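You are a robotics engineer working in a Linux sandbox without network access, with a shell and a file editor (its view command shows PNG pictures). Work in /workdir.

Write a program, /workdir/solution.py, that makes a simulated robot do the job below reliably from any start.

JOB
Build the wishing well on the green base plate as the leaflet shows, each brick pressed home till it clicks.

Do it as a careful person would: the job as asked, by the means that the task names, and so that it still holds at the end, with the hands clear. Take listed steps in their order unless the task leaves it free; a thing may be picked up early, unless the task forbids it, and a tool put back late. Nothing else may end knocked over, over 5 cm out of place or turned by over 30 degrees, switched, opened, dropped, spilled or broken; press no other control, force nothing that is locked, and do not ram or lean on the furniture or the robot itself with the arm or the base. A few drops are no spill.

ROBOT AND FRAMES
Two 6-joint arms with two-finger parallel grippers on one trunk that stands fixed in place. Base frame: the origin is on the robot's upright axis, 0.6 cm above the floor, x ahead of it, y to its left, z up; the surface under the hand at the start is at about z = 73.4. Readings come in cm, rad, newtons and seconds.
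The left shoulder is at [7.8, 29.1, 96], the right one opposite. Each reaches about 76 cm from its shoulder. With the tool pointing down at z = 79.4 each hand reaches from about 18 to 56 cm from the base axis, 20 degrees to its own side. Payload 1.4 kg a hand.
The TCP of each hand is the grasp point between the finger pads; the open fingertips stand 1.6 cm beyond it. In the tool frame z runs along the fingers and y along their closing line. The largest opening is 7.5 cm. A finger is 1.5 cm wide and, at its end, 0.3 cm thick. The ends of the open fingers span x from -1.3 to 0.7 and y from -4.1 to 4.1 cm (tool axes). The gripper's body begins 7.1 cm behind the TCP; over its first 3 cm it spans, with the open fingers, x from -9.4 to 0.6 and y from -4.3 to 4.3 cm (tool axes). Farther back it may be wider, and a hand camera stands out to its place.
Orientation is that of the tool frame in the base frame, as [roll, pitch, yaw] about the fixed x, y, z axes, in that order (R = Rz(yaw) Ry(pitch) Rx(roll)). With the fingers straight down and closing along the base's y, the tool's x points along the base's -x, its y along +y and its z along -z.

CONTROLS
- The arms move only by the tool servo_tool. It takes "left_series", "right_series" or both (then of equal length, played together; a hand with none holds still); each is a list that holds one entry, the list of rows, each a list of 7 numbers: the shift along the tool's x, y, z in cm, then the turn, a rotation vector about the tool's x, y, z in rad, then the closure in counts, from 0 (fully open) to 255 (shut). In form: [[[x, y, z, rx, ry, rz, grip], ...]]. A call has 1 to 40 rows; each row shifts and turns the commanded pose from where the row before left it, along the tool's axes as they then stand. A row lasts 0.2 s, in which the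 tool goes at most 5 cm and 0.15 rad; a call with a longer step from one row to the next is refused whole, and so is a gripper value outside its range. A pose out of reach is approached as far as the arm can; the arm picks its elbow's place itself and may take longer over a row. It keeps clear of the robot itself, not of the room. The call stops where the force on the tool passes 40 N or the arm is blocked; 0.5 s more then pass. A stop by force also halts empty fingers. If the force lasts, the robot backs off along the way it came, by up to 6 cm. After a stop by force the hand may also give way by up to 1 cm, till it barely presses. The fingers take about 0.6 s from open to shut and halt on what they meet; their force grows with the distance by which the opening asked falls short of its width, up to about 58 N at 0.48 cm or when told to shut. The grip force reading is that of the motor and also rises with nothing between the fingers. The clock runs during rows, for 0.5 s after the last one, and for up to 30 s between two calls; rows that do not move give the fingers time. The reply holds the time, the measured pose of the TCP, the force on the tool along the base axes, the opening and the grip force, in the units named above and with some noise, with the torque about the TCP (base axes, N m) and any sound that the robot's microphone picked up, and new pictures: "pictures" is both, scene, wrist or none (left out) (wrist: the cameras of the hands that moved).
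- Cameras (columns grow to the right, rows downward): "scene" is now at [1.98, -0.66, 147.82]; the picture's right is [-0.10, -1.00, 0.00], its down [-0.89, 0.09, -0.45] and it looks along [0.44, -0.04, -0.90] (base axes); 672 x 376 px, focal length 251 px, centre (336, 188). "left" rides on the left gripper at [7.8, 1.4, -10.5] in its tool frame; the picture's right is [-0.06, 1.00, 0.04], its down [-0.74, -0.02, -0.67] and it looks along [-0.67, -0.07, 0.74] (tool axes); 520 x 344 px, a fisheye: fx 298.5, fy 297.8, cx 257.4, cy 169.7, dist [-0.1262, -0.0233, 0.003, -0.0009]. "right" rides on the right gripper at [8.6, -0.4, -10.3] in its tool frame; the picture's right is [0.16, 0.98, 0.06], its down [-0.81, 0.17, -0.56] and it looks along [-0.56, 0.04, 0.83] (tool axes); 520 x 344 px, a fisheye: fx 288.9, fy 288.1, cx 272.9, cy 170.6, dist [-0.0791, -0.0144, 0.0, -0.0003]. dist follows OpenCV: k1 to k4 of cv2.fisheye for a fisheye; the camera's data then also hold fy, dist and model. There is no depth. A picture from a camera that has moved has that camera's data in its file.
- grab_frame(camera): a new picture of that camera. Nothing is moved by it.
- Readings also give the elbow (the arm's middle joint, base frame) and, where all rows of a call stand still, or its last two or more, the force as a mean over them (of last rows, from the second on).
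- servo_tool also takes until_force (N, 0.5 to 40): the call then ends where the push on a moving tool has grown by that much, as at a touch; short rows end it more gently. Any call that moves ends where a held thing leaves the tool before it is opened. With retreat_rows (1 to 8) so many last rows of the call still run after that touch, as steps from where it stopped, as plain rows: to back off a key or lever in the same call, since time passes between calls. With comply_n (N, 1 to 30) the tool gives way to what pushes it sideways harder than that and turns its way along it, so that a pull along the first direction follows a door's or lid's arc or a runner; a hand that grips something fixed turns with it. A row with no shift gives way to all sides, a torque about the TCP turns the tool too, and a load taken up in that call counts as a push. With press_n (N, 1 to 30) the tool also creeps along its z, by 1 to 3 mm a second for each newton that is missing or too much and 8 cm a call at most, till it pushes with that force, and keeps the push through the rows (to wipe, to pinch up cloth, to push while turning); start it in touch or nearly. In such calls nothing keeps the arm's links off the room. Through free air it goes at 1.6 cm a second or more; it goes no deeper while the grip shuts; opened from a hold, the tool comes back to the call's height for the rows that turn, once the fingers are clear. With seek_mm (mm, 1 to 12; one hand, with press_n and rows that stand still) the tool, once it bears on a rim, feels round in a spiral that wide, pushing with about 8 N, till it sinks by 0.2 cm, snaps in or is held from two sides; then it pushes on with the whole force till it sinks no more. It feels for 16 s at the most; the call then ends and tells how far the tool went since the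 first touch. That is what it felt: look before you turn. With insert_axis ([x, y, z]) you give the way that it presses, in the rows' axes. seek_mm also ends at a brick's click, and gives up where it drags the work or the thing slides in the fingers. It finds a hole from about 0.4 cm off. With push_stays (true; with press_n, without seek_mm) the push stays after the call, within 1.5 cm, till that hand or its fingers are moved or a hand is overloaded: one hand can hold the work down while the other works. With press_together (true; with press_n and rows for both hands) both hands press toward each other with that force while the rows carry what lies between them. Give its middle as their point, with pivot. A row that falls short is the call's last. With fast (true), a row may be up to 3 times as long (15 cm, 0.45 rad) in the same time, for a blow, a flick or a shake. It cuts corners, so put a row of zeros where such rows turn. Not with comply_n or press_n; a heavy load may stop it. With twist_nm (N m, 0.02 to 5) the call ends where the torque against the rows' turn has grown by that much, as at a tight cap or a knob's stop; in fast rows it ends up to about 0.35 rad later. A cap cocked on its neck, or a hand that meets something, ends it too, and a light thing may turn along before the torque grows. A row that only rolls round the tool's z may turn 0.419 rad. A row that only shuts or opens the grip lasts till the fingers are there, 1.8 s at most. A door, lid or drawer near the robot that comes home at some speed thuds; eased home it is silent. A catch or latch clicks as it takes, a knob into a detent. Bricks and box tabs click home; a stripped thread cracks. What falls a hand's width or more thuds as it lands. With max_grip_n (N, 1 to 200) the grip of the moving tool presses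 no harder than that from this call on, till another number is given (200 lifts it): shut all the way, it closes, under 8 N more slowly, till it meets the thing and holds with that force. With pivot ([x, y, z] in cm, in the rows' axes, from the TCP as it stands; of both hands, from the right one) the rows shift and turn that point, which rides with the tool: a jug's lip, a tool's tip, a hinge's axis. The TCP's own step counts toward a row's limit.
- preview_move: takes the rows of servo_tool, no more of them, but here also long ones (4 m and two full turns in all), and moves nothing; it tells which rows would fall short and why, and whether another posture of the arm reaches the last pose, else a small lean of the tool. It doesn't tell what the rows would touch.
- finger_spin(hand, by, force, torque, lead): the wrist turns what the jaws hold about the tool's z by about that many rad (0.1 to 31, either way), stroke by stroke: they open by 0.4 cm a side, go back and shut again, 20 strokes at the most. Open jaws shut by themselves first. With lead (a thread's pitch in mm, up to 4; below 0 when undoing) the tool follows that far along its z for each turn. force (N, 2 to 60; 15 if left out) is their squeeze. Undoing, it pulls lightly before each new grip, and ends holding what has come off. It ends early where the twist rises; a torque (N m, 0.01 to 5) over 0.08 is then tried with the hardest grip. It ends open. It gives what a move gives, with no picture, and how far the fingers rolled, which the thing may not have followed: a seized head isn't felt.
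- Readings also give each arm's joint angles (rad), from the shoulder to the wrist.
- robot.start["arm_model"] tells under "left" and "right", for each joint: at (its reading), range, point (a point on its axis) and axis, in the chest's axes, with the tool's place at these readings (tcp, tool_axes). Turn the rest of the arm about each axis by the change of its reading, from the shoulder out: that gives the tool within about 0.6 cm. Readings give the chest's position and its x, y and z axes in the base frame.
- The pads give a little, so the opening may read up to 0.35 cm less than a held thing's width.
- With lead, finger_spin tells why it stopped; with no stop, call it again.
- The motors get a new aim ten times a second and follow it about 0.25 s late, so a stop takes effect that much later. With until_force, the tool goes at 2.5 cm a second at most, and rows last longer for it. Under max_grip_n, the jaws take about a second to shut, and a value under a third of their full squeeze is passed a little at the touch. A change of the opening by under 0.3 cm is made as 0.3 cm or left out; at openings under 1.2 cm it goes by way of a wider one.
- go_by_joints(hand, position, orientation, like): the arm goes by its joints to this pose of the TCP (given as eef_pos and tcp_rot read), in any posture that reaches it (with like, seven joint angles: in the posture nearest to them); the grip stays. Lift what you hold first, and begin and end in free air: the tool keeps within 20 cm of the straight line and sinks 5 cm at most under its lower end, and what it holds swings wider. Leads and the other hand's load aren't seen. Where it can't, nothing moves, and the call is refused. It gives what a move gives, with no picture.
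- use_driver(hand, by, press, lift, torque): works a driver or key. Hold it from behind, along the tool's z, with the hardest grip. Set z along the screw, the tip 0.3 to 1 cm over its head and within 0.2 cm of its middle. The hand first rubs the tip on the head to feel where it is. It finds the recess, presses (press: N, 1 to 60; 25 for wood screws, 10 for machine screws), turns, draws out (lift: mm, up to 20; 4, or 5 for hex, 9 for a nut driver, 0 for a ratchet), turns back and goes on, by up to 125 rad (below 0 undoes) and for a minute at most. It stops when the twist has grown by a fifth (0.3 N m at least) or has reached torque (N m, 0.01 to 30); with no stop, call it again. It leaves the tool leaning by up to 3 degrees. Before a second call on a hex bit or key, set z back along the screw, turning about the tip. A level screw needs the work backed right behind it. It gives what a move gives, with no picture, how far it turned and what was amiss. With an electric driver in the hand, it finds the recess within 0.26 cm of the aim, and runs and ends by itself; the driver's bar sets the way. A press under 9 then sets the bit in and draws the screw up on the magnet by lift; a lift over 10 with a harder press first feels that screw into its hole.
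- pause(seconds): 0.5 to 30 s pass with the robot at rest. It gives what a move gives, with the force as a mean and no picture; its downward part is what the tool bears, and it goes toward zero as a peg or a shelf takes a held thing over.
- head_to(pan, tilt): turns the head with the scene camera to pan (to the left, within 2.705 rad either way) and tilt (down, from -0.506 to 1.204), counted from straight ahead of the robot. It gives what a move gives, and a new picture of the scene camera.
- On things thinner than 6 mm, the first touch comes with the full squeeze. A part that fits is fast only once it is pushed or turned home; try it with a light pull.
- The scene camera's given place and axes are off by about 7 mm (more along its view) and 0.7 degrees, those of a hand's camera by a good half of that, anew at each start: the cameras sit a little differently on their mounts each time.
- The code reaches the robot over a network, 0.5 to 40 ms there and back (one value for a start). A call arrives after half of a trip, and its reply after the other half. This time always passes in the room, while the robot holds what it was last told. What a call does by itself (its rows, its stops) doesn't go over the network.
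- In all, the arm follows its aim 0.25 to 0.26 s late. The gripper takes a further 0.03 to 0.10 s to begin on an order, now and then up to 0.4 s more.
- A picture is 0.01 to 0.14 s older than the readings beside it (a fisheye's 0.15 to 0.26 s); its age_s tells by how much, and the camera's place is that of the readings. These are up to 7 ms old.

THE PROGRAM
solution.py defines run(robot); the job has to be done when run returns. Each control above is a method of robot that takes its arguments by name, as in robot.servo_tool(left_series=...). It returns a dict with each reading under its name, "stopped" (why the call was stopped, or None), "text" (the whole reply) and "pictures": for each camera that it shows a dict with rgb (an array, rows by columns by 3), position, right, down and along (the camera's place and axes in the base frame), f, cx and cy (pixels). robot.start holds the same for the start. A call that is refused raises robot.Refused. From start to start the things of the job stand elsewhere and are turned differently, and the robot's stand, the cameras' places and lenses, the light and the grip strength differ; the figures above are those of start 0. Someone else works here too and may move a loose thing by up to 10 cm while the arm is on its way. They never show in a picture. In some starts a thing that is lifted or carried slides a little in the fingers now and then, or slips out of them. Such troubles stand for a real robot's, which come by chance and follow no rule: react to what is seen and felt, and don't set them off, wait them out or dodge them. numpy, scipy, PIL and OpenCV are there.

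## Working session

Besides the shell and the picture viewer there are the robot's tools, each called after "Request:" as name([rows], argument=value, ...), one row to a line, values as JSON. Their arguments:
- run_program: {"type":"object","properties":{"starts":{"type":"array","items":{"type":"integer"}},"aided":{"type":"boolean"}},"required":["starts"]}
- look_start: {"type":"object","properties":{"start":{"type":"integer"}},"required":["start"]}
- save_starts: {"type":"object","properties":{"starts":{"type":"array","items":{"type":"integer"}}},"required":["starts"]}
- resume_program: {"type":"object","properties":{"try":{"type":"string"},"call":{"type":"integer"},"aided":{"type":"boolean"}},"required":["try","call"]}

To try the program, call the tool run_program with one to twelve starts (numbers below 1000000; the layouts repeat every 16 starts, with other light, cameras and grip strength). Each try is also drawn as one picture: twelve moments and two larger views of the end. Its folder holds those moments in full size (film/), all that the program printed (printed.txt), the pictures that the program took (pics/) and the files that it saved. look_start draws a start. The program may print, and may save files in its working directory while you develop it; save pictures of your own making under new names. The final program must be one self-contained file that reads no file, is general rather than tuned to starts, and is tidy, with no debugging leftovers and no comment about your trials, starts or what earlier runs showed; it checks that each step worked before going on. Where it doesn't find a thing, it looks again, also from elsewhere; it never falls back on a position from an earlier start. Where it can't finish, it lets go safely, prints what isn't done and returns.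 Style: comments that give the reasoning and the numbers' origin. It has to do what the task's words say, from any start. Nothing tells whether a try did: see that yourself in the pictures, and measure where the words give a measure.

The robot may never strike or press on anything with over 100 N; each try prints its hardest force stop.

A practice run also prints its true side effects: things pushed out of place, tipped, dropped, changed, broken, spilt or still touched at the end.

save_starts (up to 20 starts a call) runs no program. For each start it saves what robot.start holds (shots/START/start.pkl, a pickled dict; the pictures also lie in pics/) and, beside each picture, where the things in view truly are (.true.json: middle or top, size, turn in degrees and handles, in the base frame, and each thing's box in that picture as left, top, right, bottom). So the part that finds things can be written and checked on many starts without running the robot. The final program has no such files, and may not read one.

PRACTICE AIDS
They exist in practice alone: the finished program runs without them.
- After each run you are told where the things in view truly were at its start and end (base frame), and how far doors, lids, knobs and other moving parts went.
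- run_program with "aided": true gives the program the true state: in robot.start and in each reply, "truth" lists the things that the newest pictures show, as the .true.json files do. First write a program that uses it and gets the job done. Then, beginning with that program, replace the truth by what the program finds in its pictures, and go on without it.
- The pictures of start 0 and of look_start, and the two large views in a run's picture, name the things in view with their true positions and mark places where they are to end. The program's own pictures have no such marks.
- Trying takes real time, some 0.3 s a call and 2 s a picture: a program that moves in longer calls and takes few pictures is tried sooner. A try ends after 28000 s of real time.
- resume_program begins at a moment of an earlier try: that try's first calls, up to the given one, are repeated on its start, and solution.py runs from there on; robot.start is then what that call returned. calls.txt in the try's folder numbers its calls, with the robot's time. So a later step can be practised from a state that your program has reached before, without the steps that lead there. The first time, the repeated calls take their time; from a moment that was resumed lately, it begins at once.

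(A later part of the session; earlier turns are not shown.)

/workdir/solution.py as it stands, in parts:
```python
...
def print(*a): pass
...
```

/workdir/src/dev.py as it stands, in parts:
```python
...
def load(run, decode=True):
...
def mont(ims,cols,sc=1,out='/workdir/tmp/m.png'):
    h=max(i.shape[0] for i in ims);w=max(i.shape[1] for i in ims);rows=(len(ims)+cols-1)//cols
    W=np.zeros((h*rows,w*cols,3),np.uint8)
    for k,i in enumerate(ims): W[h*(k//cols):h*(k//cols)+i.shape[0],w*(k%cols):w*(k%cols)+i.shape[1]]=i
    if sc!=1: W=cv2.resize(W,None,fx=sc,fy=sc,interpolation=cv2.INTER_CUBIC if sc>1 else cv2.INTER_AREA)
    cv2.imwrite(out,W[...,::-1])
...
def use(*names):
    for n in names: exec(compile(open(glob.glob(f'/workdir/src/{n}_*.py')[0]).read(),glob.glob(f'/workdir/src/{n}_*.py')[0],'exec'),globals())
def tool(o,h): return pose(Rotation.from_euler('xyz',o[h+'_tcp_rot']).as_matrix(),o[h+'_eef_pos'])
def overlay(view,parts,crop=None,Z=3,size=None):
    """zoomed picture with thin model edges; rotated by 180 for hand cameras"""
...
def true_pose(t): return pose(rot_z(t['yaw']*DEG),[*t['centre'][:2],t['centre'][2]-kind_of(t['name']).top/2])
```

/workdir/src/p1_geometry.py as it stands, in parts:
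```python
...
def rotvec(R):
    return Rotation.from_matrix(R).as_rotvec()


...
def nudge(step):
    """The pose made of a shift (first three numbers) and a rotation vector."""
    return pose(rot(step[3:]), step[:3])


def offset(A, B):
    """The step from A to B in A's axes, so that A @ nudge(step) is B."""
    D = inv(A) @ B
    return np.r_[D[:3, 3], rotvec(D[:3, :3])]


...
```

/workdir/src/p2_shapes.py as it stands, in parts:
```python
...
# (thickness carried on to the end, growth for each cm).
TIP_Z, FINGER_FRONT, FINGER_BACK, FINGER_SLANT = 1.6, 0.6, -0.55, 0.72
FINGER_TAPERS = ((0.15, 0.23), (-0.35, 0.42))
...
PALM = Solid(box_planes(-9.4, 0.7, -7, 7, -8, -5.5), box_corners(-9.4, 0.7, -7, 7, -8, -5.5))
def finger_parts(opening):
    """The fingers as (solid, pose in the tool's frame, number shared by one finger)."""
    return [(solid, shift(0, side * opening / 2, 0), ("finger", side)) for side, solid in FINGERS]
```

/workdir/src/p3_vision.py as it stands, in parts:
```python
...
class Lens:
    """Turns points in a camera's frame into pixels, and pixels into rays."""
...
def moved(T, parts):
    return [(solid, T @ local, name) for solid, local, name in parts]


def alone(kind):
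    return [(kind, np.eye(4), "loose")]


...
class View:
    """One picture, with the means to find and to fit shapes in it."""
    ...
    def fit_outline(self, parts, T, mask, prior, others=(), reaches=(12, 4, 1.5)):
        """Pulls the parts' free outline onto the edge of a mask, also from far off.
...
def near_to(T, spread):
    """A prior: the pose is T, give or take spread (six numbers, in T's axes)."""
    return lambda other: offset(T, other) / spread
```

```bash
cd /workdir && cat src/p3_vision.py src/dev.py src/lib0.py src/rec.py
```

```text
# --------------------------------------------------------------------------------------
# Seeing: known shapes are drawn into the picture and moved till they explain it
# --------------------------------------------------------------------------------------

FACES = 12  # face numbers of one solid
PATCH, RIM = 18, 3  # the side of a patch and the margin for its blur, in pixels
BLUR = 1.1  # the lens's blur with our own smoothing, in pixels
GRAIN = 1.5  # what is left of the picture's noise, in grey levels
OPPONENT = np.float32([[0.58, 0.58, 0.58], [0.71, -0.71, 0], [0.41, 0.41, -0.82]])
_gap = np.arange(PATCH)[:, None] + RIM - np.arange(PATCH + 2 * RIM)
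SMOOTH = np.float32(np.exp(-_gap ** 2 / (2 * BLUR ** 2)))
SMOOTH /= SMOOTH.sum(1, keepdims=True)
SMOOTH_BETWEEN = (SMOOTH[:, 1:] + SMOOTH[:, :-1]) / 2  # for values between two pixels


class Lens:
    """Turns points in a camera's frame into pixels, and pixels into rays."""

    def __init__(self, picture):
        self.focal = np.array([picture["f"], picture.get("fy", picture["f"])])
        self.centre = np.array([picture["cx"], picture["cy"]])
        self.size = picture["rgb"].shape[1::-1]
        self.angles = np.linspace(0, 1.2, 600)
        if picture.get("model") == "fisheye":
            bend = sum(k * self.angles ** (2 * i + 2) for i, k in enumerate(picture["dist"]))
            radii = self.angles * (1 + bend)
        else:
            radii = np.tan(self.angles)
        self.radii = np.maximum.accumulate(radii) + 1e-6 * self.angles
        self.tables = {}

    def project(self, points):
        points = np.asarray(points, float)
        aside = np.hypot(points[..., 0], points[..., 1]) + 1e-9
        radius = np.interp(np.arctan2(aside, points[..., 2]), self.angles, self.radii)
        return self.centre + self.focal * points[..., :2] * (radius / aside)[..., None]

    def rays(self, pixels):
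        flat = (np.asarray(pixels, float) - self.centre) / self.focal
        radius = np.linalg.norm(flat, axis=-1, keepdims=True) + 1e-9
        angle = np.interp(radius, self.radii, self.angles)
        return np.concatenate([flat / radius * np.sin(angle), np.cos(angle)], -1)

    def table(self, step):
        """For a picture shrunk by step: each pixel's ray, and pixels per sideways radian."""
        if step not in self.tables:
            rows, cols = np.mgrid[:self.size[1] // step, :self.size[0] // step]
            pixels = np.stack([cols, rows], -1) * step + (step - 1) / 2
            # Rays are staggered within their pixels, so that blurred edges fall between them.
            stagger = np.stack([(rows * 2 + cols // 5) % 5, (cols * 2 + rows // 5) % 5], -1)
            rays = self.rays(pixels + (stagger - 2) / 5 * step)
            spread = np.stack([self.rays(pixels + d) - self.rays(pixels - d)
                               for d in np.eye(2) * step / 2] + [self.rays(pixels)], -1)
            gain = np.linalg.inv(spread + 1e-7 * np.eye(3))[..., :2, :]
            self.tables[step] = np.float32(rays), np.float32(np.clip(gain, -3e3, 3e3))
        return self.tables[step]


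class Drawing:
    """Solids (solid, pose in the camera's frame, name) cast into a window of the picture."""

    def __init__(self, lens, step, window, parts):
        x0, y0, x1, y1 = window
        self.rays = lens.table(step)[0][y0:y1, x0:x1]
        size = self.rays.shape[:2]
        self.depth = np.full(size, np.inf, np.float32)
        self.label = np.zeros(size, np.int32)
        self.part = np.full(size, -1, np.int32)
        self.shade = np.full(size + (2,), np.nan, np.float32)
        names = [name for _, _, name in parts]
        for index, (solid, T, name) in enumerate(parts):
            inside = np.zeros(size, np.uint8)
            hull = cv2.convexHull(np.int32(outline(lens, solid, T) / step - (x0, y0)))
            cv2.fillConvexPoly(inside, hull, 1)
            cv2.polylines(inside, [hull], True, 1, 4)
            rows, cols = np.nonzero(inside)
            if len(rows) == 0:
                continue
            rays = np.float32(T[:3, :3].T) @ self.rays[rows, cols].T
            depth, face, shade = solid.cast(inv(T)[:3, 3], rays)
            front = depth < self.depth[rows, cols]
            where = rows[front], cols[front]
            self.depth[where], self.part[where] = depth[front], index
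            self.label[where] = 1 + FACES * names.index(name) + face[front]
            self.shade[where] = shade.T[front]


def outline(lens, solid, T):
    """Pixels round a solid: its corners and, as a fisheye bends edges, points between."""
    corners = apply(T, solid.corners)
    return lens.project(((corners[:, None] + corners) / 2).reshape(-1, 3))


def moved(T, parts):
    return [(solid, T @ local, name) for solid, local, name in parts]


def alone(kind):
    return [(kind, np.eye(4), "loose")]


def edge_field(image):
    """Edges as vectors at twice their angle, which is blind to the sign of the contrast."""
    gx = cv2.Sobel(image, cv2.CV_32F, 1, 0, scale=1 / 8).reshape(*image.shape[:2], -1)
    gy = cv2.Sobel(image, cv2.CV_32F, 0, 1, scale=1 / 8).reshape(gx.shape)
    return np.stack([(gx * gx - gy * gy).sum(-1), 2 * (gx * gy).sum(-1)], -1)


class View:
    """One picture, with the means to find and to fit shapes in it."""

    def __init__(self, picture, lens):
        self.lens, self.rgb = lens, np.asarray(picture["rgb"])
        axes = np.array([picture[k] for k in ("right", "down", "along")], float).T
        self.stated = pose(Rotation.from_matrix(axes).as_matrix(), picture["position"])
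        self.images = {}

    def image(self, step):
        if step not in self.images:
            image = np.float32(self.rgb) @ OPPONENT.T
            if step > 1:
                image = cv2.resize(image, None, fx=1 / step, fy=1 / step,
                                   interpolation=cv2.INTER_AREA)
            self.images[step] = cv2.GaussianBlur(image, (0, 0), 0.5 if step == 1 else 0.95)
        return self.images[step]

    def window(self, parts, step, margin):
        pixels = np.concatenate([outline(self.lens, solid, T) for solid, T, _ in parts]) / step
        size = np.array(self.lens.size) // step
        return (np.clip(pixels.min(0) - margin, 0, size).astype(int),
                np.clip(pixels.max(0) + margin, 0, size).astype(int))

    def compare(self, parts, T, others, step):
        """How well the parts at pose T explain the picture, and the way to a better pose.

        Gloss and shadows leave no colour to rely on, so in each small patch every face gets
        the colour (with a gradient) that fits best. What is left over tells how the edges
        should move. Returns the gain over a blank patch, summed, and the normal equations
        for a step of T in its own axes."""
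        low, high = self.window(moved(T, parts), step, 3)
        cells = (np.array(self.lens.size) // step - 2 * RIM) // PATCH
        low = np.clip((low - RIM) // PATCH, 0, cells) * PATCH
        high = np.clip(-(-(high - RIM) // PATCH), 0, cells) * PATCH + 2 * RIM
        if (high - low <= 2 * RIM).any():
            return 0.0, np.zeros((6, 6)), np.zeros(6)
        drawn = Drawing(self.lens, step, (*low, *high), moved(T, parts) + others)
        region = np.s_[low[1]:high[1], low[0]:high[0]]
        ours = (drawn.part >= 0) & (drawn.part < len(parts))
        side = PATCH + 2 * RIM

        def tiles(array):
            windows = np.lib.stride_tricks.sliding_window_view(array, (side, side), (0, 1))
            return windows[::PATCH, ::PATCH]

        core = np.s_[..., RIM:-RIM, RIM:-RIM]
        used = tiles(ours)[core].sum((2, 3)) > 8
        count = int(used.sum())
        if count == 0:
            return 0.0, np.zeros((6, 6)), np.zeros(6)

        # Each face in a patch gives three terms: a colour and its change in two directions.
        label = tiles(drawn.label)[used]
        patch = np.arange(count)[:, None, None]
        total = int(label.max()) + 1
        area = np.bincount((patch * total + label).ravel(), minlength=count * total)
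        area = area.reshape(count, total)
        rank = np.minimum(np.argsort(np.argsort(-area, 1), 1), 9)[patch, label]
        ramp = np.float32(np.mgrid[:side, :side] / side - 0.5)
        shade = tiles(drawn.shade)[used]
        shade = np.where(np.isnan(shade), ramp, shade)
        faces = int(rank.max()) + 1
        sharp = np.zeros((count, 3, faces, side, side), np.float32)
        rows, cols = np.ogrid[:side, :side]
        for term, value in enumerate((1, shade[:, 0], shade[:, 1])):
            sharp[patch, term, rank, rows, cols] = value

        def blurred(array, down=SMOOTH, across=SMOOTH):
            half = (array.reshape(-1, array.shape[-1]) @ across.T)
            return (down @ half.reshape(-1, array.shape[-2], PATCH)).reshape(count, -1, PATCH ** 2)

        terms = blurred(sharp)
        seen = tiles(self.image(step)[region])[used][core].reshape(count, 3, -1)
        seen = seen - seen.mean(2, keepdims=True)
        ridge = np.diag(np.repeat(np.float32([0.02, 0.3, 0.3]), faces))
        colours = np.linalg.solve(terms @ terms.swapaxes(1, 2) + ridge,
                                  terms @ seen.swapaxes(1, 2)).swapaxes(1, 2)
        rest = seen - colours @ terms
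        spread = (rest ** 2).mean(2) + GRAIN ** 2
        blank = ramp[core].reshape(2, -1) - ramp[core].mean()
        blank_rest = seen - seen @ blank.T @ blank / (blank[0] ** 2).sum()
        gain = np.log(((blank_rest ** 2).mean(2) + GRAIN ** 2) / spread).sum()
        gain -= 0.1 * ((area > 3).sum() - count)  # what any further face gains by chance

        # An edge moves with the nearer of its two sides.
        depth = np.where(ours, drawn.depth, np.float32(1))
        point = (drawn.rays * depth[..., None] - np.float32(T[:3, 3])) @ np.float32(T[:3, :3])
        slide = self.lens.table(step)[1][region] * (ours / depth)[..., None, None]
        slide = (slide.reshape(-1, 3) @ np.float32(T[:3, :3])).reshape(slide.shape)
        flow = np.concatenate([slide, np.cross(point[:, :, None], slide)], -1)
        flow_x, flow_y = flow[:, :, 0].copy(), flow[:, :, 1].copy()
        np.copyto(flow_x[:, :-1], flow[:, 1:, 0],
                  where=(drawn.depth[:, 1:] < drawn.depth[:, :-1])[..., None])
        np.copyto(flow_y[:-1], flow[1:, :, 1],
                  where=(drawn.depth[1:] < drawn.depth[:-1])[..., None])
        painted = (colours @ sharp.reshape(count, 3 * faces, -1)).reshape(count, 3, 1, side, side)
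        change = -blurred(np.diff(painted, axis=4) * tiles(flow_x)[used][:, None, :, :, :-1],
                          across=SMOOTH_BETWEEN)
        change -= blurred(np.diff(painted, axis=3) * tiles(flow_y)[used][:, None, :, :-1],
                          down=SMOOTH_BETWEEN)

        # Pixels and patches that stay unexplained (glints, foreign edges) count for less.
        weight = 1 / (1 + (rest ** 2 / spread[..., None]).sum(1, keepdims=True) / 12)
        both = np.concatenate([change, rest], 1)
        weighted = terms * weight
        both -= np.linalg.solve(weighted @ terms.swapaxes(1, 2) + ridge,
                                weighted @ both.swapaxes(1, 2)).swapaxes(1, 2) @ terms
        change, rest = both[:, :18].reshape(count, 3, 6, -1), both[:, 18:, :, None]
        # Some 25 neighbouring pixels share one error, for the blur.
        weighted = change * (weight[:, None] / (25 * spread[..., None, None]))
        return (float(gain), np.float64((weighted @ change.swapaxes(2, 3)).sum((0, 1))),
                np.float64((weighted @ rest).sum((0, 1))[:, 0]))

    def fit(self, parts, T, prior, others=(), steps=(2, 1), rounds=7):
        """Refines T. prior(T) gives what else is known, as errors in standard deviations.

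        Returns the pose and its gain."""
        gain = 0.0
        size = max(np.abs(apply(local, solid.corners)).max() for solid, local, _ in parts)
        for step in steps:
            for _ in range(rounds):
                gain, H, g = self.compare(parts, T, list(others), step)
                error = prior(T)
                J = np.array([(prior(T @ nudge(d * 1e-4)) - error) / 1e-4 for d in np.eye(6)])
                move = np.linalg.solve(H + J @ J.T + 1e-3 * np.eye(6), g - J @ error)
                T = T @ nudge(move)
                if norm(move[:3]) + size * norm(move[3:]) < 0.012 * step ** 2:
                    break
        self.information = H
        return T, gain

    def fit_outline(self, parts, T, mask, prior, others=(), reaches=(12, 4, 1.5)):
        """Pulls the parts' free outline onto the edge of a mask, also from far off.

        Returns the pose and the share of the outline that then lies on that edge."""
        mask = np.uint8(mask)
        distance = (cv2.distanceTransform(1 - mask, cv2.DIST_L2, 5)
                    - cv2.distanceTransform(mask, cv2.DIST_L2, 5))
        distance = cv2.GaussianBlur(np.clip(distance, -200, 200), (0, 0), 1)
        share = 0.0
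        for reach in reaches:
            points = self.outline_points(parts, T, others)
            if len(points) < 12:
                return T, 0.0

            def gaps(T):
                pixels = self.lens.project(apply(T, points))
                return ndimage.map_coordinates(distance, pixels.T[::-1], order=1, mode="nearest")

            def errors(move):
                gap = gaps(T @ nudge(move)) / reach
                soft = np.sign(gap) * np.sqrt(np.log1p(gap ** 2) * 60 / len(points))
                return np.r_[soft, prior(T @ nudge(move))]

            if prior:
                T = T @ nudge(least_squares(lambda x: errors(x - 1), np.ones(6), diff_step=1e-3,
                                            x_scale=[1, 1, 1, 0.1, 0.1, 0.1], method="lm",
                                            max_nfev=100, xtol=1e-3).x - 1)
            share = float(np.mean(np.abs(gaps(T)) < 3))
        return T, share

    def outline_points(self, parts, T, others):
        """Points of the parts that border on the background, in the parts' own frame."""
        low, high = self.window(moved(T, parts), 2, 3)
        if (high - low < 4).any():
            return np.zeros((0, 3))
        drawn = Drawing(self.lens, 2, (*low, *high), moved(T, parts) + list(others))
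        edge = ((drawn.part >= 0) & ndimage.binary_dilation(drawn.part < 0)
                & ~ndimage.binary_dilation(drawn.part >= len(parts), iterations=3))
        return apply(inv(T), drawn.rays[edge] * drawn.depth[edge, None])

    def search(self, parts, guesses, radius, others=(), likeness=None, step=2):
        """Slides the edges of each guessed pose over the picture, by up to radius pixels.

        likeness is a picture of how well each pixel's colour suits. Returns (match, pose)
        for each guess, the best first; a match of 1 has all edges and colours right."""
        image = self.image(step)
        edges = edge_field(image)
        edges /= np.linalg.norm(edges, axis=-1, keepdims=True) + 2.0 ** 2
        free = np.ones(image.shape[:2], np.float32)
        if others:
            hidden = Drawing(self.lens, step, (0, 0, *image.shape[1::-1]), list(others)).part >= 0
            free[cv2.dilate(np.uint8(hidden), np.ones((3, 3))) > 0] = 0
        if likeness is None:
            likeness = np.zeros_like(free)
        likeness = cv2.resize(likeness, free.shape[::-1], interpolation=cv2.INTER_AREA)
        r = int(radius / step) + 1
        field = np.pad(np.dstack([edges, likeness]) * free[..., None], ((r, r), (r, r), (0, 0)))
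        away = np.hypot(*np.mgrid[-r:r + 1, -r:r + 1]) / r
        found = []
        for T in guesses:
            low, high = self.window(moved(T, parts), step, 5)
            if (high - low < 8).any():
                continue
            label = Drawing(self.lens, step, (*low, *high), moved(T, parts)).label
            face = (label - 1) % FACES
            label = np.where((label > 0) & (face == 9), label - 9, label)  # a rim is like the top
            label = np.where((label > 0) & (face == 11), label - 1, label)
            masks = np.float32(label[..., None] == np.unique(label))
            lines = edge_field(cv2.GaussianBlur(masks, (0, 0), 0.9))
            body = np.float32(label > 0)
            if body.sum() < 10:
                continue
            around = cv2.dilate(body, np.ones((7, 7))) - body
            template = np.dstack([lines / (np.linalg.norm(lines, axis=-1).sum() + 1e-6),
                                  0.5 * (body / body.sum() - around / (around.sum() + 1))])
            match = cv2.matchTemplate(field[low[1]:high[1] + 2 * r, low[0]:high[0] + 2 * r],
                                      template, cv2.TM_CCORR) - 0.04 * away ** 2
            row, col = np.unravel_index(match.argmax(), match.shape)
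            middle = (np.array(ndimage.center_of_mass(body))[::-1] + low) * step
            before, after = self.lens.rays([middle, middle + np.array([col - r, row - r]) * step])
            found.append((float(match[row, col]), pose(rot(np.cross(before, after))) @ T))
        return sorted(found, key=lambda entry: -entry[0])


def near_to(T, spread):
    """A prior: the pose is T, give or take spread (six numbers, in T's axes)."""
    return lambda other: offset(T, other) / spread


import pickle, numpy as np, cv2, glob, sys
np.set_printoptions(precision=2,suppress=True,linewidth=200)
def load(run, decode=True):
    if isinstance(run,int) or str(run).isdigit(): run=glob.glob(f'/workdir/runs/{int(run):03d}_*')[0]
    f=open(run+'/log.pkl','rb'); L=[]
    while True:
        try: e=pickle.load(f)
        except Exception: break
        if decode:
            for p in e[3].get('pictures',{}).values(): p['rgb']=cv2.imdecode(p['rgb'],1)
        L.append(e)
    return L
def extra(o):
    return [l for l in o['text'].split('\n') if not l.startswith(('left_','right_','chest','head','time_s','left joints','right joints'))]
def mont(ims,cols,sc=1,out='/workdir/tmp/m.png'):
    h=max(i.shape[0] for i in ims);w=max(i.shape[1] for i in ims);rows=(len(ims)+cols-1)//cols
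    W=np.zeros((h*rows,w*cols,3),np.uint8)
    for k,i in enumerate(ims): W[h*(k//cols):h*(k//cols)+i.shape[0],w*(k%cols):w*(k%cols)+i.shape[1]]=i
    if sc!=1: W=cv2.resize(W,None,fx=sc,fy=sc,interpolation=cv2.INTER_CUBIC if sc>1 else cv2.INTER_AREA)
    cv2.imwrite(out,W[...,::-1])
import time
def use(*names):
    for n in names: exec(compile(open(glob.glob(f'/workdir/src/{n}_*.py')[0]).read(),glob.glob(f'/workdir/src/{n}_*.py')[0],'exec'),globals())
def tool(o,h): return pose(Rotation.from_euler('xyz',o[h+'_tcp_rot']).as_matrix(),o[h+'_eef_pos'])
def overlay(view,parts,crop=None,Z=3,size=None):
    """zoomed picture with thin model edges; rotated by 180 for hand cameras"""
    import copy
    if crop is None: lo,hi=view.window(parts[:1],1,15)
    else: lo,hi=np.array(crop[:2]),np.array(crop[2:])
    if size is not None:
        c=(lo+hi)//2; size=np.array(size); lo=np.clip(c-size//2,0,np.array(view.lens.size)-size); hi=lo+size
    L=copy.copy(view.lens); L.tables={}; L.focal=L.focal*Z; L.centre=(L.centre-lo+.5)*Z-.5; L.size=tuple((hi-lo)*Z)
    r,c=np.mgrid[:L.size[1],:L.size[0]]; L.tables[1]=(np.float32(L.rays(np.stack([c,r],-1))),None)
    im=cv2.resize(view.rgb[lo[1]:hi[1],lo[0]:hi[0]],None,fx=Z,fy=Z,interpolation=cv2.INTER_CUBIC)
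    if parts:
        lab=Drawing(L,1,(0,0,*L.size),parts).label
        e=np.zeros(lab.shape,bool); e[1:]|=lab[1:]!=lab[:-1]; e[:,1:]|=lab[:,1:]!=lab[:,:-1]
        im[e]=im[e]*.4+np.array([255,40,40])*.6
    return im[::-1,::-1].copy() if view.lens.size[0]<600 else im
def kind_of(name):
    for k,K in (('green',BASE),('tile',TILE),('grey two-by-six',LONG),('grey',GREY),('white',WHITE),('pink',PINK),('brown',BEAM),('sloped',SLOPE),('purple',PURPLE),('yellow',YELLOW)):
        if k in name: return K
def true_pose(t): return pose(rot_z(t['yaw']*DEG),[*t['centre'][:2],t['centre'][2]-kind_of(t['name']).top/2])
import numpy as np, cv2, pickle, time
from scipy.spatial.transform import Rotation as Ro
def rv(v): return Ro.from_rotvec(v).as_matrix()
def lg(R): return Ro.from_matrix(R).as_rotvec()
def Rz(a): return rv([0,0,a])
def Ry(a): return rv([0,a,0])
def Rx(a): return rv([a,0,0])
DOWN=np.diag([-1.,1,-1])
np.set_printoptions(precision=2,suppress=True,linewidth=200)
class Arm:
    def __init__(s,robot,h):
        s.r=robot; s.h=h; s.upd(robot.start); s.cp=s.p.copy(); s.cR=s.R.copy(); s.g=0
    def upd(s,o):
        s.o=o; h=s.h
        s.p=np.array(o[h+'_eef_pos']); s.R=Ro.from_euler('xyz',o[h+'_tcp_rot']).as_matrix()
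        s.F=np.array(o[h+'_contact_force']); s.q=np.array(o[h+'_joint angles']); s.w=o[h+'_opening']
    def rows(s,p,R,step=3.,rs=.12,still=0,g=None):
        if g is not None: s.g=g
        p=np.array(p,float); w=lg(s.cR.T@R)
        n=int(max(1,np.ceil(np.linalg.norm(p-s.cp)/step),np.ceil(np.linalg.norm(w)/rs)))
        out=[]
        for i in range(n):
            Ri=s.cR@rv(w*i/n)
            out.append([*map(float,Ri.T@(p-s.cp)/n),*map(float,w/n),s.g])
        s.cp=p; s.cR=R
        return out+[[0,0,0,0,0,0,s.g]]*still
    def go(s,p,R,step=3.,rs=.12,still=0,g=None,**k):
        rows=s.rows(p,R,step,rs,still,g)
        o=s.r.servo_tool(**{s.h+'_series':[rows]},**k); s.upd(o)
        print('go',s.h,'t',o['time_s'],'cmd',s.cp,'err',s.p-s.cp,np.degrees(lg(s.R@s.cR.T)),'F',s.F,'w',s.w,o['stopped'])
        return o
def ik(h,p,R):
    sg=1 if h=='left' else -1
    W=p-R@[4.4,0,16.63]-[6,30*sg,96]
    az=np.arctan2(W[1],W[0]); M=Rz(-az)@R@DOWN
    b=-np.arcsin(M[1,2]); a=np.arctan2(M[0,2],M[2,2]); c=np.arctan2(M[1,0],M[1,1])
    r=np.hypot(W[0],W[1])-2+7.4*np.sin(a); z=W[2]+7.4*np.cos(a)
    d=np.hypot(r,z); L1,L2=26.4,25.224
    e=np.arccos(np.clip((d*d-L1*L1-L2*L2)/(2*L1*L2),-1,1))
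    q2=np.arctan2(r,z)-np.arctan2(L2*np.sin(e),L1+L2*np.cos(e))
    q3=e+0.2402
    return np.array([-sg*az,q2,0,q3,a-q2-q3+np.pi,np.pi/2+sg*b,sg*c]),d
LO=np.array([-2.58,-1.53,-1,0.26,-1.53,0.04,-2.05]); HI=np.array([3.0,2.05,1,3.05,1.52,3.1,2.05])
def fk(h,q):
    sg=1 if h=='left' else -1
    a=q[4]+q[1]+q[3]-np.pi; e=q[1]+q[3]-0.2402
    r=2+26.4*np.sin(q[1])+25.224*np.sin(e)-7.4*np.sin(a); z=26.4*np.cos(q[1])+25.224*np.cos(e)-7.4*np.cos(a)
    A=Rz(-sg*q[0]); R=A@Ry(a)@Rx(sg*(q[5]-np.pi/2))@Rz(sg*q[6])@DOWN
    return A@[r,0,z]+[6,30*sg,96]+R@[4.4,0,16.63],R
def ok(h,p,R):
    q,d=ik(h,np.array(p,float),R); return d<51.4 and (q>=LO).all() and (q<=HI).all()
def far(s,p,R,still=0,g=None,**k):
    p=np.array(p,float); assert ok(s.h,p,R),(p,ik(s.h,p,R))
    if g is not None: s.g=g
    q0=ik(s.h,s.cp,s.cR)[0]; q1=ik(s.h,p,R)[0]
    n=int(max(np.linalg.norm(p-s.cp)/3.5,np.abs(q1-q0).max()/.12))+1; rows=[]
    for i in range(1,n+1): rows+=s.rows(*fk(s.h,q0+(q1-q0)*i/n),step=4.8,rs=.145)
    rows+=[[0,0,0,0,0,0,s.g]]*still
    while len(rows)>40:
        s.r.servo_tool(**{s.h+'_series':[rows[:36]]}); rows=rows[36:]
    o=s.r.servo_tool(**{s.h+'_series':[rows]},**k); s.upd(o)
    print('far',s.h,'t',o['time_s'],'cmd',s.cp,'err',s.p-s.cp,np.degrees(lg(s.R@s.cR.T)),'F',s.F,'w',s.w,o['stopped'],extra(o))
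    return o
Arm.far=far
def extra(o):
    return [l for l in o['text'].split('\n') if not l.startswith(('left_','right_','chest','head','time_s','left joints','right joints'))]
def th(o,name,near):
    c=[t for t in o['truth'] if t['name']==name]
    t=min(c,key=lambda t:np.linalg.norm(np.array(t['centre'])-near))
    return {k:t[k] for k in ('centre','yaw','tilt','foot_top_z')}

# ---- development recorder (not part of the final program) ----
import pickle as _pk, time as _tm
class _Rec:
    def __init__(s, robot):
        s._r=robot; s.start=robot.start; s.Refused=robot.Refused; s.n=0
        s.f=open('log.pkl','wb'); s.put('start',{},robot.start)
    def put(s,name,k,o):
        o=dict(o); o['pictures']={c:{**p,'rgb':cv2.imencode('.png',np.asarray(p['rgb']))[1]} for c,p in (o.get('pictures') or {}).items()}
        _pk.dump((s.n,name,k,o),s.f); s.f.flush()
    def __getattr__(s,name):
        fn=getattr(s._r,name)
        def call(**k):
            o=fn(**k); s.n+=1; s.put(name,k,o); return o
        return call
_run=run
def run(robot):
    _run(_Rec(robot))
```

```bash
cd /workdir && cat tmp/fing.py && cat solution.py | sed -n '75,200p' && ls start0/pics
```

```text
exec(open('src/dev.py').read()); use('p1','p2','p3')
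def dark(v):
    g=cv2.GaussianBlur(v.rgb,(0,0),1).max(2)
    t=cv2.threshold(g[60:280,120:400],0,1,cv2.THRESH_OTSU)[0]
    return g<t
data=[]
for run in ['runs/006_start8']+sorted(glob.glob('runs/007_*')):
    L=load(run)
    for h in('left','right'):
        os_=[o for n,_,k,o in L[2:31] if h in o['pictures'] and o.get(h+'_opening',0)>5 and abs(o[h+'_eef_pos'][0])>20]
        if len(os_)<4: continue
        lens=Lens(os_[0]['pictures'][h])
        a=[o for o in os_[4:] if o[h+'_opening']>7][:2]; b=[o for o in os_[4:] if o[h+'_opening']<7][:4-len(a)]
        data.append([(View(o['pictures'][h],lens),o[h+'_opening'],tool(o,h)) for o in a+b])

def mkprior(CT): return lambda X:offset(inv(CT),inv(X))/np.r_[.5,.5,.7,.008,.008,.008]
res=[]
for grp in data:
    R=[]
    for v,w,T in grp:
        CT=inv(v.stated)@T; fp=finger_parts(w); pr=mkprior(CT)
        T1,sh=v.fit_outline(fp,CT,dark(v),pr,[(PALM,CT,'palm')]); T2,g=v.fit(fp,T1,pr,[(PALM,T1,'palm')]); R.append(T2)
    res.append(R)
P0=[[T.copy() for T in R] for R in res]
def setp(x):
    global FINGER_BACK,FINGER_SLANT,FINGERS,GAP
    FINGER_BACK,FINGER_SLANT=x[0],x[1]; GAP=x[6]
    FINGERS=[(s,finger_solid(s,*t)) for s in (1,-1) for t in ((x[2]-1.3*x[3],x[3]),(x[4]-4.5*x[5],x[5]))]
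def total(x,keep=False):
    setp(x); G=0
    for grp,R,PP in zip(data,res,P0):
        for i,(v,w,T) in enumerate(grp):
            if i%2 and not keep: continue
            X,g=v.fit(finger_parts(w+GAP),R[i],mkprior(inv(v.stated)@T),[(PALM,PP[i],'palm')],steps=(1,),rounds=5 if keep else 1)
            G+=v.compare(finger_parts(w+GAP),X,[(PALM,PP[i],'palm')],1)[0]
            if keep: R[i]=X
    return G
x=np.array([-.55,.72,.45,.23,1.54,.42,0]); st=np.array([.15,.04,.04,.03,.05,.02,0])
for it in range(3):
    total(x,True); g0=total(x)
    for k in range(6):
        d=np.eye(7)[k]*st[k]; a,b=total(x-d),total(x+d); c=a+b-2*g0
        t=np.clip((a-b)/(2*c),-2,2) if c<0 else np.sign(b-a); x=x+t*d; g0=total(x)
    print(x.round(3).tolist(),g0,flush=True)
total(x,True); ims=[]
for grp,R in zip(data,res):
    print(' | '.join('%.1f %s'%(w,offset(inv(v.stated)@T,X)[:3]) for (v,w,T),X in zip(grp,R)))
    v,w,T=grp[-1]; ims.append(overlay(v,moved(R[-1],finger_parts(w)),(150,100,370,250),2))
mont(ims,3)
    def park(h):
        az=S[h]*1.3
        A[h].far(np.array([6,30*S[h],95])+Rz(az)@[22,0,0],Rz(az)@DOWN,still=2,pictures='wrist')
    park('left');park('right')
    pl=[t for t in robot.start['truth'] if 'green' in t['name']][0]; pc=np.array(pl['centre'])
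    o=robot.head_to(pan=float(np.arctan2(pc[1],pc[0]))*.5,tilt=1.05)
    T=list(o['truth'])
    robot.head_to(pan=.5,tilt=1.0); robot.head_to(pan=-.6,tilt=1.0)
    rs=np.random.RandomState(int(pc[0]*10))
    def hover(h,c,d,dy=0,t0=0):
        az=np.arctan2(c[1]-30*S[h],c[0]-6)
        for t in np.arange(t0,1.2,.1):
            R=Rz(az)@Ry(-t)@Rz(dy)@DOWN; p=c-R[:,2]*(d+5*t)
            if ok(h,p,R) and ik(h,p,R)[1]<50.5: break
        return A[h].far(p,R,still=2,pictures='wrist',g=int(rs.choice([0,80,80])))
    for h in ('left','right'):
        for dy,d,t0 in ((0,14,0),(1.3,10,0),(-1.3,10,0),(0,6,.35)): hover(h,pc,d,dy,t0)
        i=0
        while i<len(T):
            t=T[i]; i+=1
            c=np.array(t['centre'])
            if c[1]*S[h]<0 or 'green' in t['name']: continue
            o=hover(h,c,rs.uniform(6,9),rs.uniform(-.7,.7))
            if not any('yellow' in u['name'] for u in T): T+=[u for u in o['truth'] if 'yellow' in u['name']]
        park(h)
    if pc[0]<36:
        A['right'].far([32,-3,88],DOWN,g=0)
        for yaw,p in ((-90,[32,7,86]),(-50,[23,6,86]),(-125,[39,8,86])):
            A['left'].far([p[0],20,88],Rz(np.radians(yaw))@Ry(-.6)@DOWN,g=0)
            A['left'].far(p,Rz(np.radians(yaw))@Ry(-.6)@DOWN,g=0,still=2,pictures='wrist')
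            A['left'].far([p[0],20,88],Rz(np.radians(yaw))@Ry(-.6)@DOWN,g=0)

# ---- development recorder (not part of the final program) ----
import pickle as _pk, time as _tm
class _Rec:
    def __init__(s, robot):
        s._r=robot; s.start=robot.start; s.Refused=robot.Refused; s.n=0
        s.f=open('log.pkl','wb'); s.put('start',{},robot.start)
    def put(s,name,k,o):
        o=dict(o); o['pictures']={c:{**p,'rgb':cv2.imencode('.png',np.asarray(p['rgb']))[1]} for c,p in (o.get('pictures') or {}).items()}
        _pk.dump((s.n,name,k,o),s.f); s.f.flush()
    def __getattr__(s,name):
        fn=getattr(s._r,name)
        def call(**k):
            o=fn(**k); s.n+=1; s.put(name,k,o); return o
        return call
_run=run
def run(robot):
    _run(_Rec(robot))
000_left.json
000_left.png
000_right.json
000_right.png
000_scene.json
000_scene.png
```

View /workdir/start0/pics/000_scene.png

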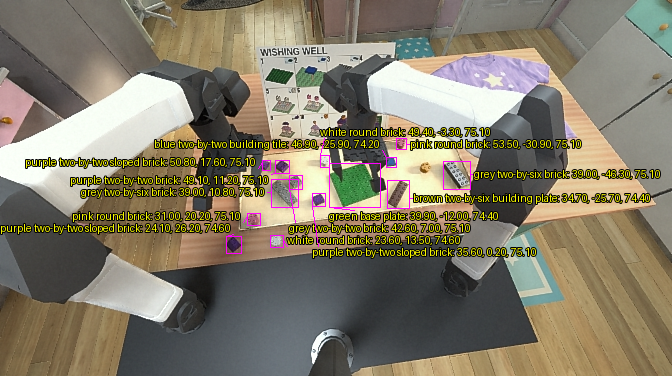

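```bash
cd /workdir && export OMP_NUM_THREADS=1 OPENBLAS_NUM_THREADS=1 && sed -i 's/= 1.6, 0.6, -0.55, 0.72/= 1.6, 0.6, -0.7, 0.717/; s/FINGER_TAPERS = .*/FINGER_TAPERS = ((0.258, 0.182), (-0.376, 0.416))/' src/p2_shapes.py && cat > tmp/fing2.py <<'E'
exec(open('src/dev.py').read()); use('p1','p2','p3')
def dark(v):
    g=cv2.GaussianBlur(v.rgb,(0,0),1).max(2)
    t=cv2.threshold(g[60:280,120:400],0,1,cv2.THRESH_OTSU)[0]
    return g<t
def mkprior(CT): return lambda X:offset(inv(CT),inv(X))/np.r_[.5,.5,.7,.008,.008,.008]
ims=[];cal={}
for run in ['runs/006_start8']+sorted(glob.glob('runs/007_*')):
    L=load(run)
    for h in('left','right'):
        os_=[o for n,_,k,o in L[2:31] if h in o['pictures'] and o.get(h+'_opening',0)>5 and abs(o[h+'_eef_pos'][0])>20]
        if len(os_)<6: continue
        lens=Lens(os_[0]['pictures'][h]); print(run,h); D=[]
        for o in os_[2:8]:
            v=View(o['pictures'][h],lens); w=o[h+'_opening']; CT=inv(v.stated)@tool(o,h); fp=finger_parts(w); pr=mkprior(CT)
            T1,sh=v.fit_outline(fp,CT,dark(v),pr,[(PALM,CT,'palm')]); T2,g=v.fit(fp,T1,pr,[(PALM,T1,'palm')])
            d=offset(CT,T2); print('  ',w,d[:3],np.degrees(d[3:]),round(sh,2),round(g)); D.append(d)
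        cal[run,h]=CT@nudge(np.median(D,0))
        ims.append(overlay(v,moved(T2,fp),(150,100,370,250),2))
pickle.dump(cal,open('tmp/cal.pkl','wb'))
mont(ims[:6],3)
E
python tmp/fing2.py
```

```text
runs/007_start19 left
   7.49 [-0.39 -0.21 -0.01] [ 0.52 -0.39 -0.38] 0.91 153
   7.49 [-0.42 -0.22 -0.01] [ 0.58 -0.21 -0.19] 0.84 140
   5.09 [-0.39 -0.24 -0.  ] [ 0.65 -0.33 -0.04] 0.97 162
   7.49 [-0.35 -0.25 -0.03] [ 0.53 -0.02 -0.35] 0.76 141
   5.09 [-0.38 -0.23 -0.06] [ 0.7  -0.38 -0.17] 0.97 159
   5.09 [-0.39 -0.23 -0.  ] [ 0.79 -0.35  0.11] 0.92 141
runs/007_start19 right
   5.09 [ 0.28 -0.03 -0.06] [-0.1   0.27  0.41] 0.96 161
   7.49 [ 0.27 -0.02 -0.06] [-0.22  0.21 -0.05] 0.8 114
   7.49 [ 0.28 -0.01 -0.05] [-0.09  0.29  0.32] 0.9 164
   5.09 [ 0.28 -0.02 -0.1 ] [-0.1   0.22  0.18] 0.93 169
   7.49 [ 0.26 -0.    0.02] [-0.32  0.15  0.23] 0.85 128
   5.09 [ 0.29 -0.01 -0.04] [-0.18  0.35  0.16] 0.98 195
runs/007_start22 left
   7.5 [ 0.13 -0.23 -0.2 ] [-0.13 -0.23  0.09] 0.85 179
   5.1 [ 0.07 -0.23 -0.24] [ 0.04 -0.49  0.43] 0.73 106
   5.1 [ 0.08 -0.29 -0.28] [-0.12 -0.46 -0.45] 0.86 153
   5.1 [ 0.08 -0.22 -0.2 ] [ 0.3  -0.48  0.82] 0.83 121
   5.1 [ 0.08 -0.22 -0.17] [ 0.36 -0.52  1.  ] 0.79 140
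   5.1 [ 0.1  -0.25 -0.29] [-0.01 -0.5   0.05] 0.86 149
runs/007_start22 right
   7.5 [-0.4   0.04 -0.64] [ 0.22 -0.37  0.21] 0.75 144
   7.5 [-0.4   0.05 -0.66] [ 0.09 -0.39 -0.14] 0.87 116
   5.1 [-0.4   0.05 -0.66] [ 0.17 -0.14 -0.22] 0.84 83
   5.1 [-0.4   0.02 -0.71] [ 0.14 -0.22 -0.02] 0.91 154
   7.5 [-0.4   0.07 -0.62] [ 0.38 -0.27  0.48] 0.79 121
   7.5 [-0.39  0.05 -0.65] [ 0.15 -0.36  0.11] 0.73 152
runs/007_start27 left
   7.5 [ 0.07 -0.27 -0.12] [-0.38 -0.19 -0.29] 0.4 126
   7.5 [ 0.04 -0.26 -0.11] [-0.13 -0.13  0.1 ] 0.87 104
   5.1 [ 0.02 -0.27  0.  ] [0.07 0.12 0.38] 0.94 200
   5.1 [ 0.   -0.26 -0.04] [ 0.06 -0.04  0.52] 0.86 130
   5.1 [ 0.03 -0.27 -0.1 ] [-0.11 -0.16  0.08] 0.96 203
   7.5 [ 0.05 -0.26 -0.05] [-0.11 -0.02 -0.01] 0.98 217
runs/007_start27 right
   5.1 [-0.14 -0.27 -0.07] [ 0.24 -0.03  0.39] 0.94 137
   5.1 [-0.17 -0.27  0.04] [-0.    0.1  -0.28] 0.68 103
   7.5 [-0.2  -0.3   0.07] [ 0.03 -0.06 -0.13] 0.6 123
   7.5 [-0.17 -0.27  0.03] [0.19 0.04 0.04] 1.0 142
   5.1 [-0.15 -0.24 -0.01] [0.24 0.19 0.18] 0.95 148
   7.5 [-0.17 -0.25 -0.  ] [0.26 0.03 0.12] 0.54 118
runs/007_start30 left
   5.11 [ 0.02 -0.26 -0.25] [-0.07  0.01 -0.41] 0.85 168
   5.11 [-0.03 -0.24 -0.14] [0.14 0.09 0.39] 0.9 115
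   5.11 [-0.05 -0.22 -0.19] [ 0.11 -0.05  0.27] 0.85 147
   7.49 [ 0.02 -0.25 -0.17] [-0.34  0.02 -0.54] 0.8 109
   7.49 [-0.   -0.22 -0.21] [-0.08  0.17 -0.07] 0.67 146
   7.49 [-0.01 -0.26 -0.2 ] [-0.16 -0.12 -0.42] 0.9 195
runs/007_start30 right
   5.11 [-0.04 -0.1  -0.33] [0.54 0.16 0.62] 0.96 150
   5.11 [-0.06 -0.14 -0.3 ] [ 0.4  -0.07  0.09] 0.79 104
   7.49 [-0.02 -0.11 -0.23] [0.85 0.14 0.48] 0.81 128
   7.49 [-0.03 -0.09 -0.34] [0.62 0.29 0.63] 0.77 144
   7.49 [-0.02 -0.1  -0.36] [0.52 0.18 0.38] 0.6 142
   5.11 [-0.06 -0.12 -0.31] [ 0.45 -0.01  0.38] 0.93 121
```

View /workdir/tmp/m.png

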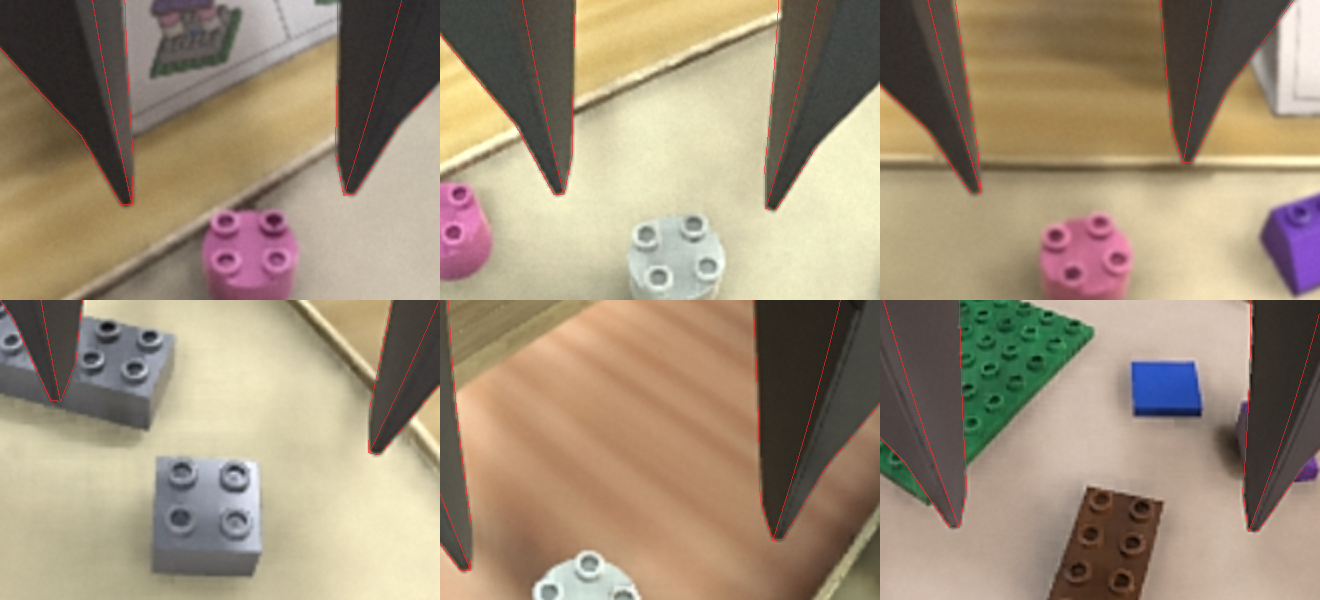

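```bash
cd /workdir && export OMP_NUM_THREADS=1 OPENBLAS_NUM_THREADS=1 && cat > tmp/pl.py <<'E'
exec(open('src/dev.py').read()); use('p1','p2','p3')
cal=pickle.load(open('tmp/cal.pkl','rb'))
def green(v):
    a=np.float32(cv2.GaussianBlur(v.rgb,(0,0),0.8))
    m=np.uint8((a[...,1]-a[...,0]>10+0.1*a[...,1])&(a[...,1]>a[...,2]))
    m=cv2.morphologyEx(m,cv2.MORPH_CLOSE,np.ones((5,5)))
    return ndimage.binary_fill_holes(m)
ims=[];obs=[]
for run in sorted(glob.glob('runs/007_*')):
    L=load(run)
    for h in('left','right'):
        os_=[(n,o) for n,_,k,o in L[5:] if h in o['pictures']][:4]
        lens=Lens(os_[0][1]['pictures'][h]); print(run,h); CT=cal[run,h]
        for n,o in os_:
            t0=time.time()
            v=View(o['pictures'][h],lens); w=o[h+'_opening']; T=tool(o,h)
            P=true_pose([t for t in o['truth'] if 'green' in t['name']][0])
            oth=moved(CT,finger_parts(w))+[(PALM,CT,'palm')]
            X0=CT@inv(T)@P; pr=near_to(X0,np.r_[1,1,.7,.07,.07,.1])
            X1,sh=v.fit_outline(alone(BASE),X0,green(v),pr,oth); X2,g=v.fit(alone(BASE),X1,pr,oth)
            Tt=P@inv(X2)@CT
            print('  ',n,Tt[:3,3]-T[:3,3],np.degrees(rotvec(Tt[:3,:3]@T[:3,:3].T)),'tool',np.degrees(offset(T,Tt)[3:]),'sh %.2f g %d'%(sh,g),offset(X1,X2)[:3],'%.1fs'%(time.time()-t0))
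            obs.append((run,h,n,o[h+'_joint angles'],T,X2,P,v.information))
            if len(ims)<40: ims.append(overlay(v,moved(X2,alone(BASE))+oth,(0,0,520,344),1))
pickle.dump(obs,open('tmp/plobs.pkl','wb'))
mont(ims[::3],4,.75)
E
python tmp/pl.py
```

```text
runs/007_start19 left
   6 [ 0.52  1.26 -0.64] [ 2.33  1.19 -0.71] tool [0.21 2.62 0.68] sh 1.00 g 260 [ 0.08 -0.08 -0.14] 0.3s
   7 [ 0.27  1.07 -0.61] [ 2.59  1.07 -0.78] tool [-2.69  0.72  0.83] sh 1.00 g 312 [ 0.01 -0.08 -0.06] 0.1s
   8 [ 0.86  1.24 -0.79] [ 2.37  1.69 -0.76] tool [2.94 0.24 0.62] sh 1.00 g 336 [-0.01 -0.03 -0.11] 0.1s
   9 [ 0.5   1.27 -0.66] [ 2.44  1.29 -1.03] tool [0.35 2.75 0.98] sh 0.99 g 425 [ 0.07 -0.02 -0.08] 0.1s
runs/007_start19 right
   18 [-0.09 -0.26  0.47] [ 0.13 -0.42 -1.62] tool [ 0.02 -0.45  1.62] sh 1.00 g 254 [ 0.18  0.09 -0.59] 0.3s
   19 [-0.03 -0.41  0.38] [ 0.27 -0.18 -1.72] tool [ 0.2  -0.26  1.72] sh 1.00 g 375 [-0.03  0.12 -0.3 ] 0.1s
   20 [ 0.   -0.08  0.38] [-0.15 -0.37 -1.37] tool [-0.21 -0.34  1.37] sh 1.00 g 350 [ 0.1  -0.14 -0.38] 0.1s
   21 [-0.18 -0.26  0.31] [ 0.23 -0.08 -1.63] tool [ 0.36 -0.15  1.6 ] sh 1.00 g 393 [ 0.1   0.08 -0.23] 0.1s
runs/007_start22 left
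   6 [-0.09  0.08  0.13] [-0.47 -0.21 -2.2 ] tool [ 0.84 -0.47  2.05] sh 0.97 g 285 [-0.05 -0.05 -0.02] 0.3s
   7 [-0.33  0.01  0.21] [-0.79 -0.31 -2.36] tool [0.98 0.59 2.23] sh 1.00 g 365 [-0.07 -0.09 -0.22] 0.1s
   8 [ 0.2  -0.    0.01] [-0.89  0.44 -2.19] tool [ 0.1  -1.4   1.95] sh 0.94 g 349 [-0.03  0.03 -0.08] 0.1s
   9 [-0.13  0.1   0.04] [-0.63 -0.44 -2.57] tool [ 1.01 -0.77  2.36] sh 0.98 g 437 [ 0.02 -0.04 -0.03] 0.1s
runs/007_start22 right
   21 [0.03 0.16 0.23] [-1.31 -2.3   0.21] tool [ 2.28 -1.29 -0.45] sh 1.00 g 337 [ 0.05 -0.13 -0.37] 0.3s
   22 [0.17 0.2  0.3 ] [-0.61 -2.27  0.4 ] tool [ 2.02  1.19 -0.41] sh 0.97 g 429 [ 0.06  0.06 -0.12] 0.1s
   23 [-0.11  0.33  0.04] [-1.55 -2.25  0.7 ] tool [-0.37 -2.7  -0.7 ] sh 0.98 g 476 [-0.11 -0.07 -0.2 ] 0.2s
   24 [-0.05  0.04  0.24] [-1.36 -2.24 -0.21] tool [ 2.26 -1.21 -0.59] sh 1.00 g 506 [ 0.04 -0.07 -0.14] 0.1s
runs/007_start27 left
   6 [0.02 0.82 0.02] [-0.96  3.26  2.15] tool [ 2.71  2.02 -2.18] sh 1.00 g 230 [ 0.08 -0.18 -0.48] 0.3s
   7 [-0.01  0.58  0.12] [-0.66  3.01  2.05] tool [-1.28  2.81 -2.05] sh 1.00 g 310 [ 0.15  0.05 -0.41] 0.1s
   8 [ 0.01  1.23 -0.4 ] [-0.97  3.94  2.26] tool [ 3.31 -2.34 -2.25] sh 1.00 g 360 [-0.08 -0.04 -0.21] 0.1s
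   9 [-0.34  0.92 -0.29] [-0.99  3.26  0.8 ] tool [ 2.34  1.99 -1.68] sh 1.00 g 441 [ 0.06 -0.03 -0.15] 0.1s
runs/007_start27 right
   21 [ 0.26 -0.87  0.08] [-0.9   1.15 -0.32] tool [-0.07  1.45  0.34] sh 1.00 g 225 [ 0.09  0.09 -0.31] 0.3s
   22 [ 0.51 -0.86 -0.13] [-1.15  1.19 -0.52] tool [-1.57  0.52  0.52] sh 0.98 g 390 [-0.05  0.03 -0.04] 0.1s
   23 [ 0.07 -0.64 -0.11] [-1.29  1.19 -0.09] tool [1.72 0.34 0.09] sh 0.98 g 313 [ 0.04 -0.07 -0.12] 0.1s
   24 [ 0.19 -0.98 -0.33] [-1.26  1.23 -0.41] tool [0.25 1.76 0.34] sh 1.00 g 410 [ 0.01  0.06 -0.1 ] 0.1s
runs/007_start30 left
   6 [ 0.13  1.48 -0.75] [2.   2.38 0.03] tool [ 0.24  3.09 -0.18] sh 0.87 g 253 [0.15 0.25 0.2 ] 0.3s
   7 [ 0.02  1.1  -0.77] [ 2.14  2.73 -0.23] tool [-3.17  1.44 -0.  ] sh 1.00 g 309 [-0.03  0.1   0.02] 0.1s
   8 [ 0.56  1.59 -0.94] [ 2.16  2.78 -0.14] tool [ 3.48  0.51 -0.11] sh 0.96 g 361 [ 0.29 -0.04  0.27] 0.1s
   9 [ 0.17  1.32 -1.  ] [ 2.15  2.57 -0.31] tool [0.47 3.33 0.04] sh 0.91 g 336 [0.24 0.3  0.07] 0.1s
runs/007_start30 right
   18 [-0.26 -0.29  0.32] [-1.76  0.27 -1.7 ] tool [1.78 0.74 1.52] sh 1.00 g 230 [ 0.08 -0.11 -0.33] 0.3s
   19 [-0.02 -0.52  0.38] [-1.73  0.37 -1.65] tool [-0.37  1.74  1.64] sh 0.97 g 389 [ 0.05  0.07 -0.08] 0.1s
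   20 [-0.02 -0.08  0.13] [-1.63  0.7  -1.22] tool [ 1.47 -1.    1.22] sh 0.96 g 353 [-0.1  -0.1  -0.31] 0.1s
   21 [-0.23 -0.35  0.05] [-1.55  0.68 -2.11] tool [1.94 1.07 1.55] sh 0.99 g 432 [ 0.06  0.01 -0.1 ] 0.1s
```

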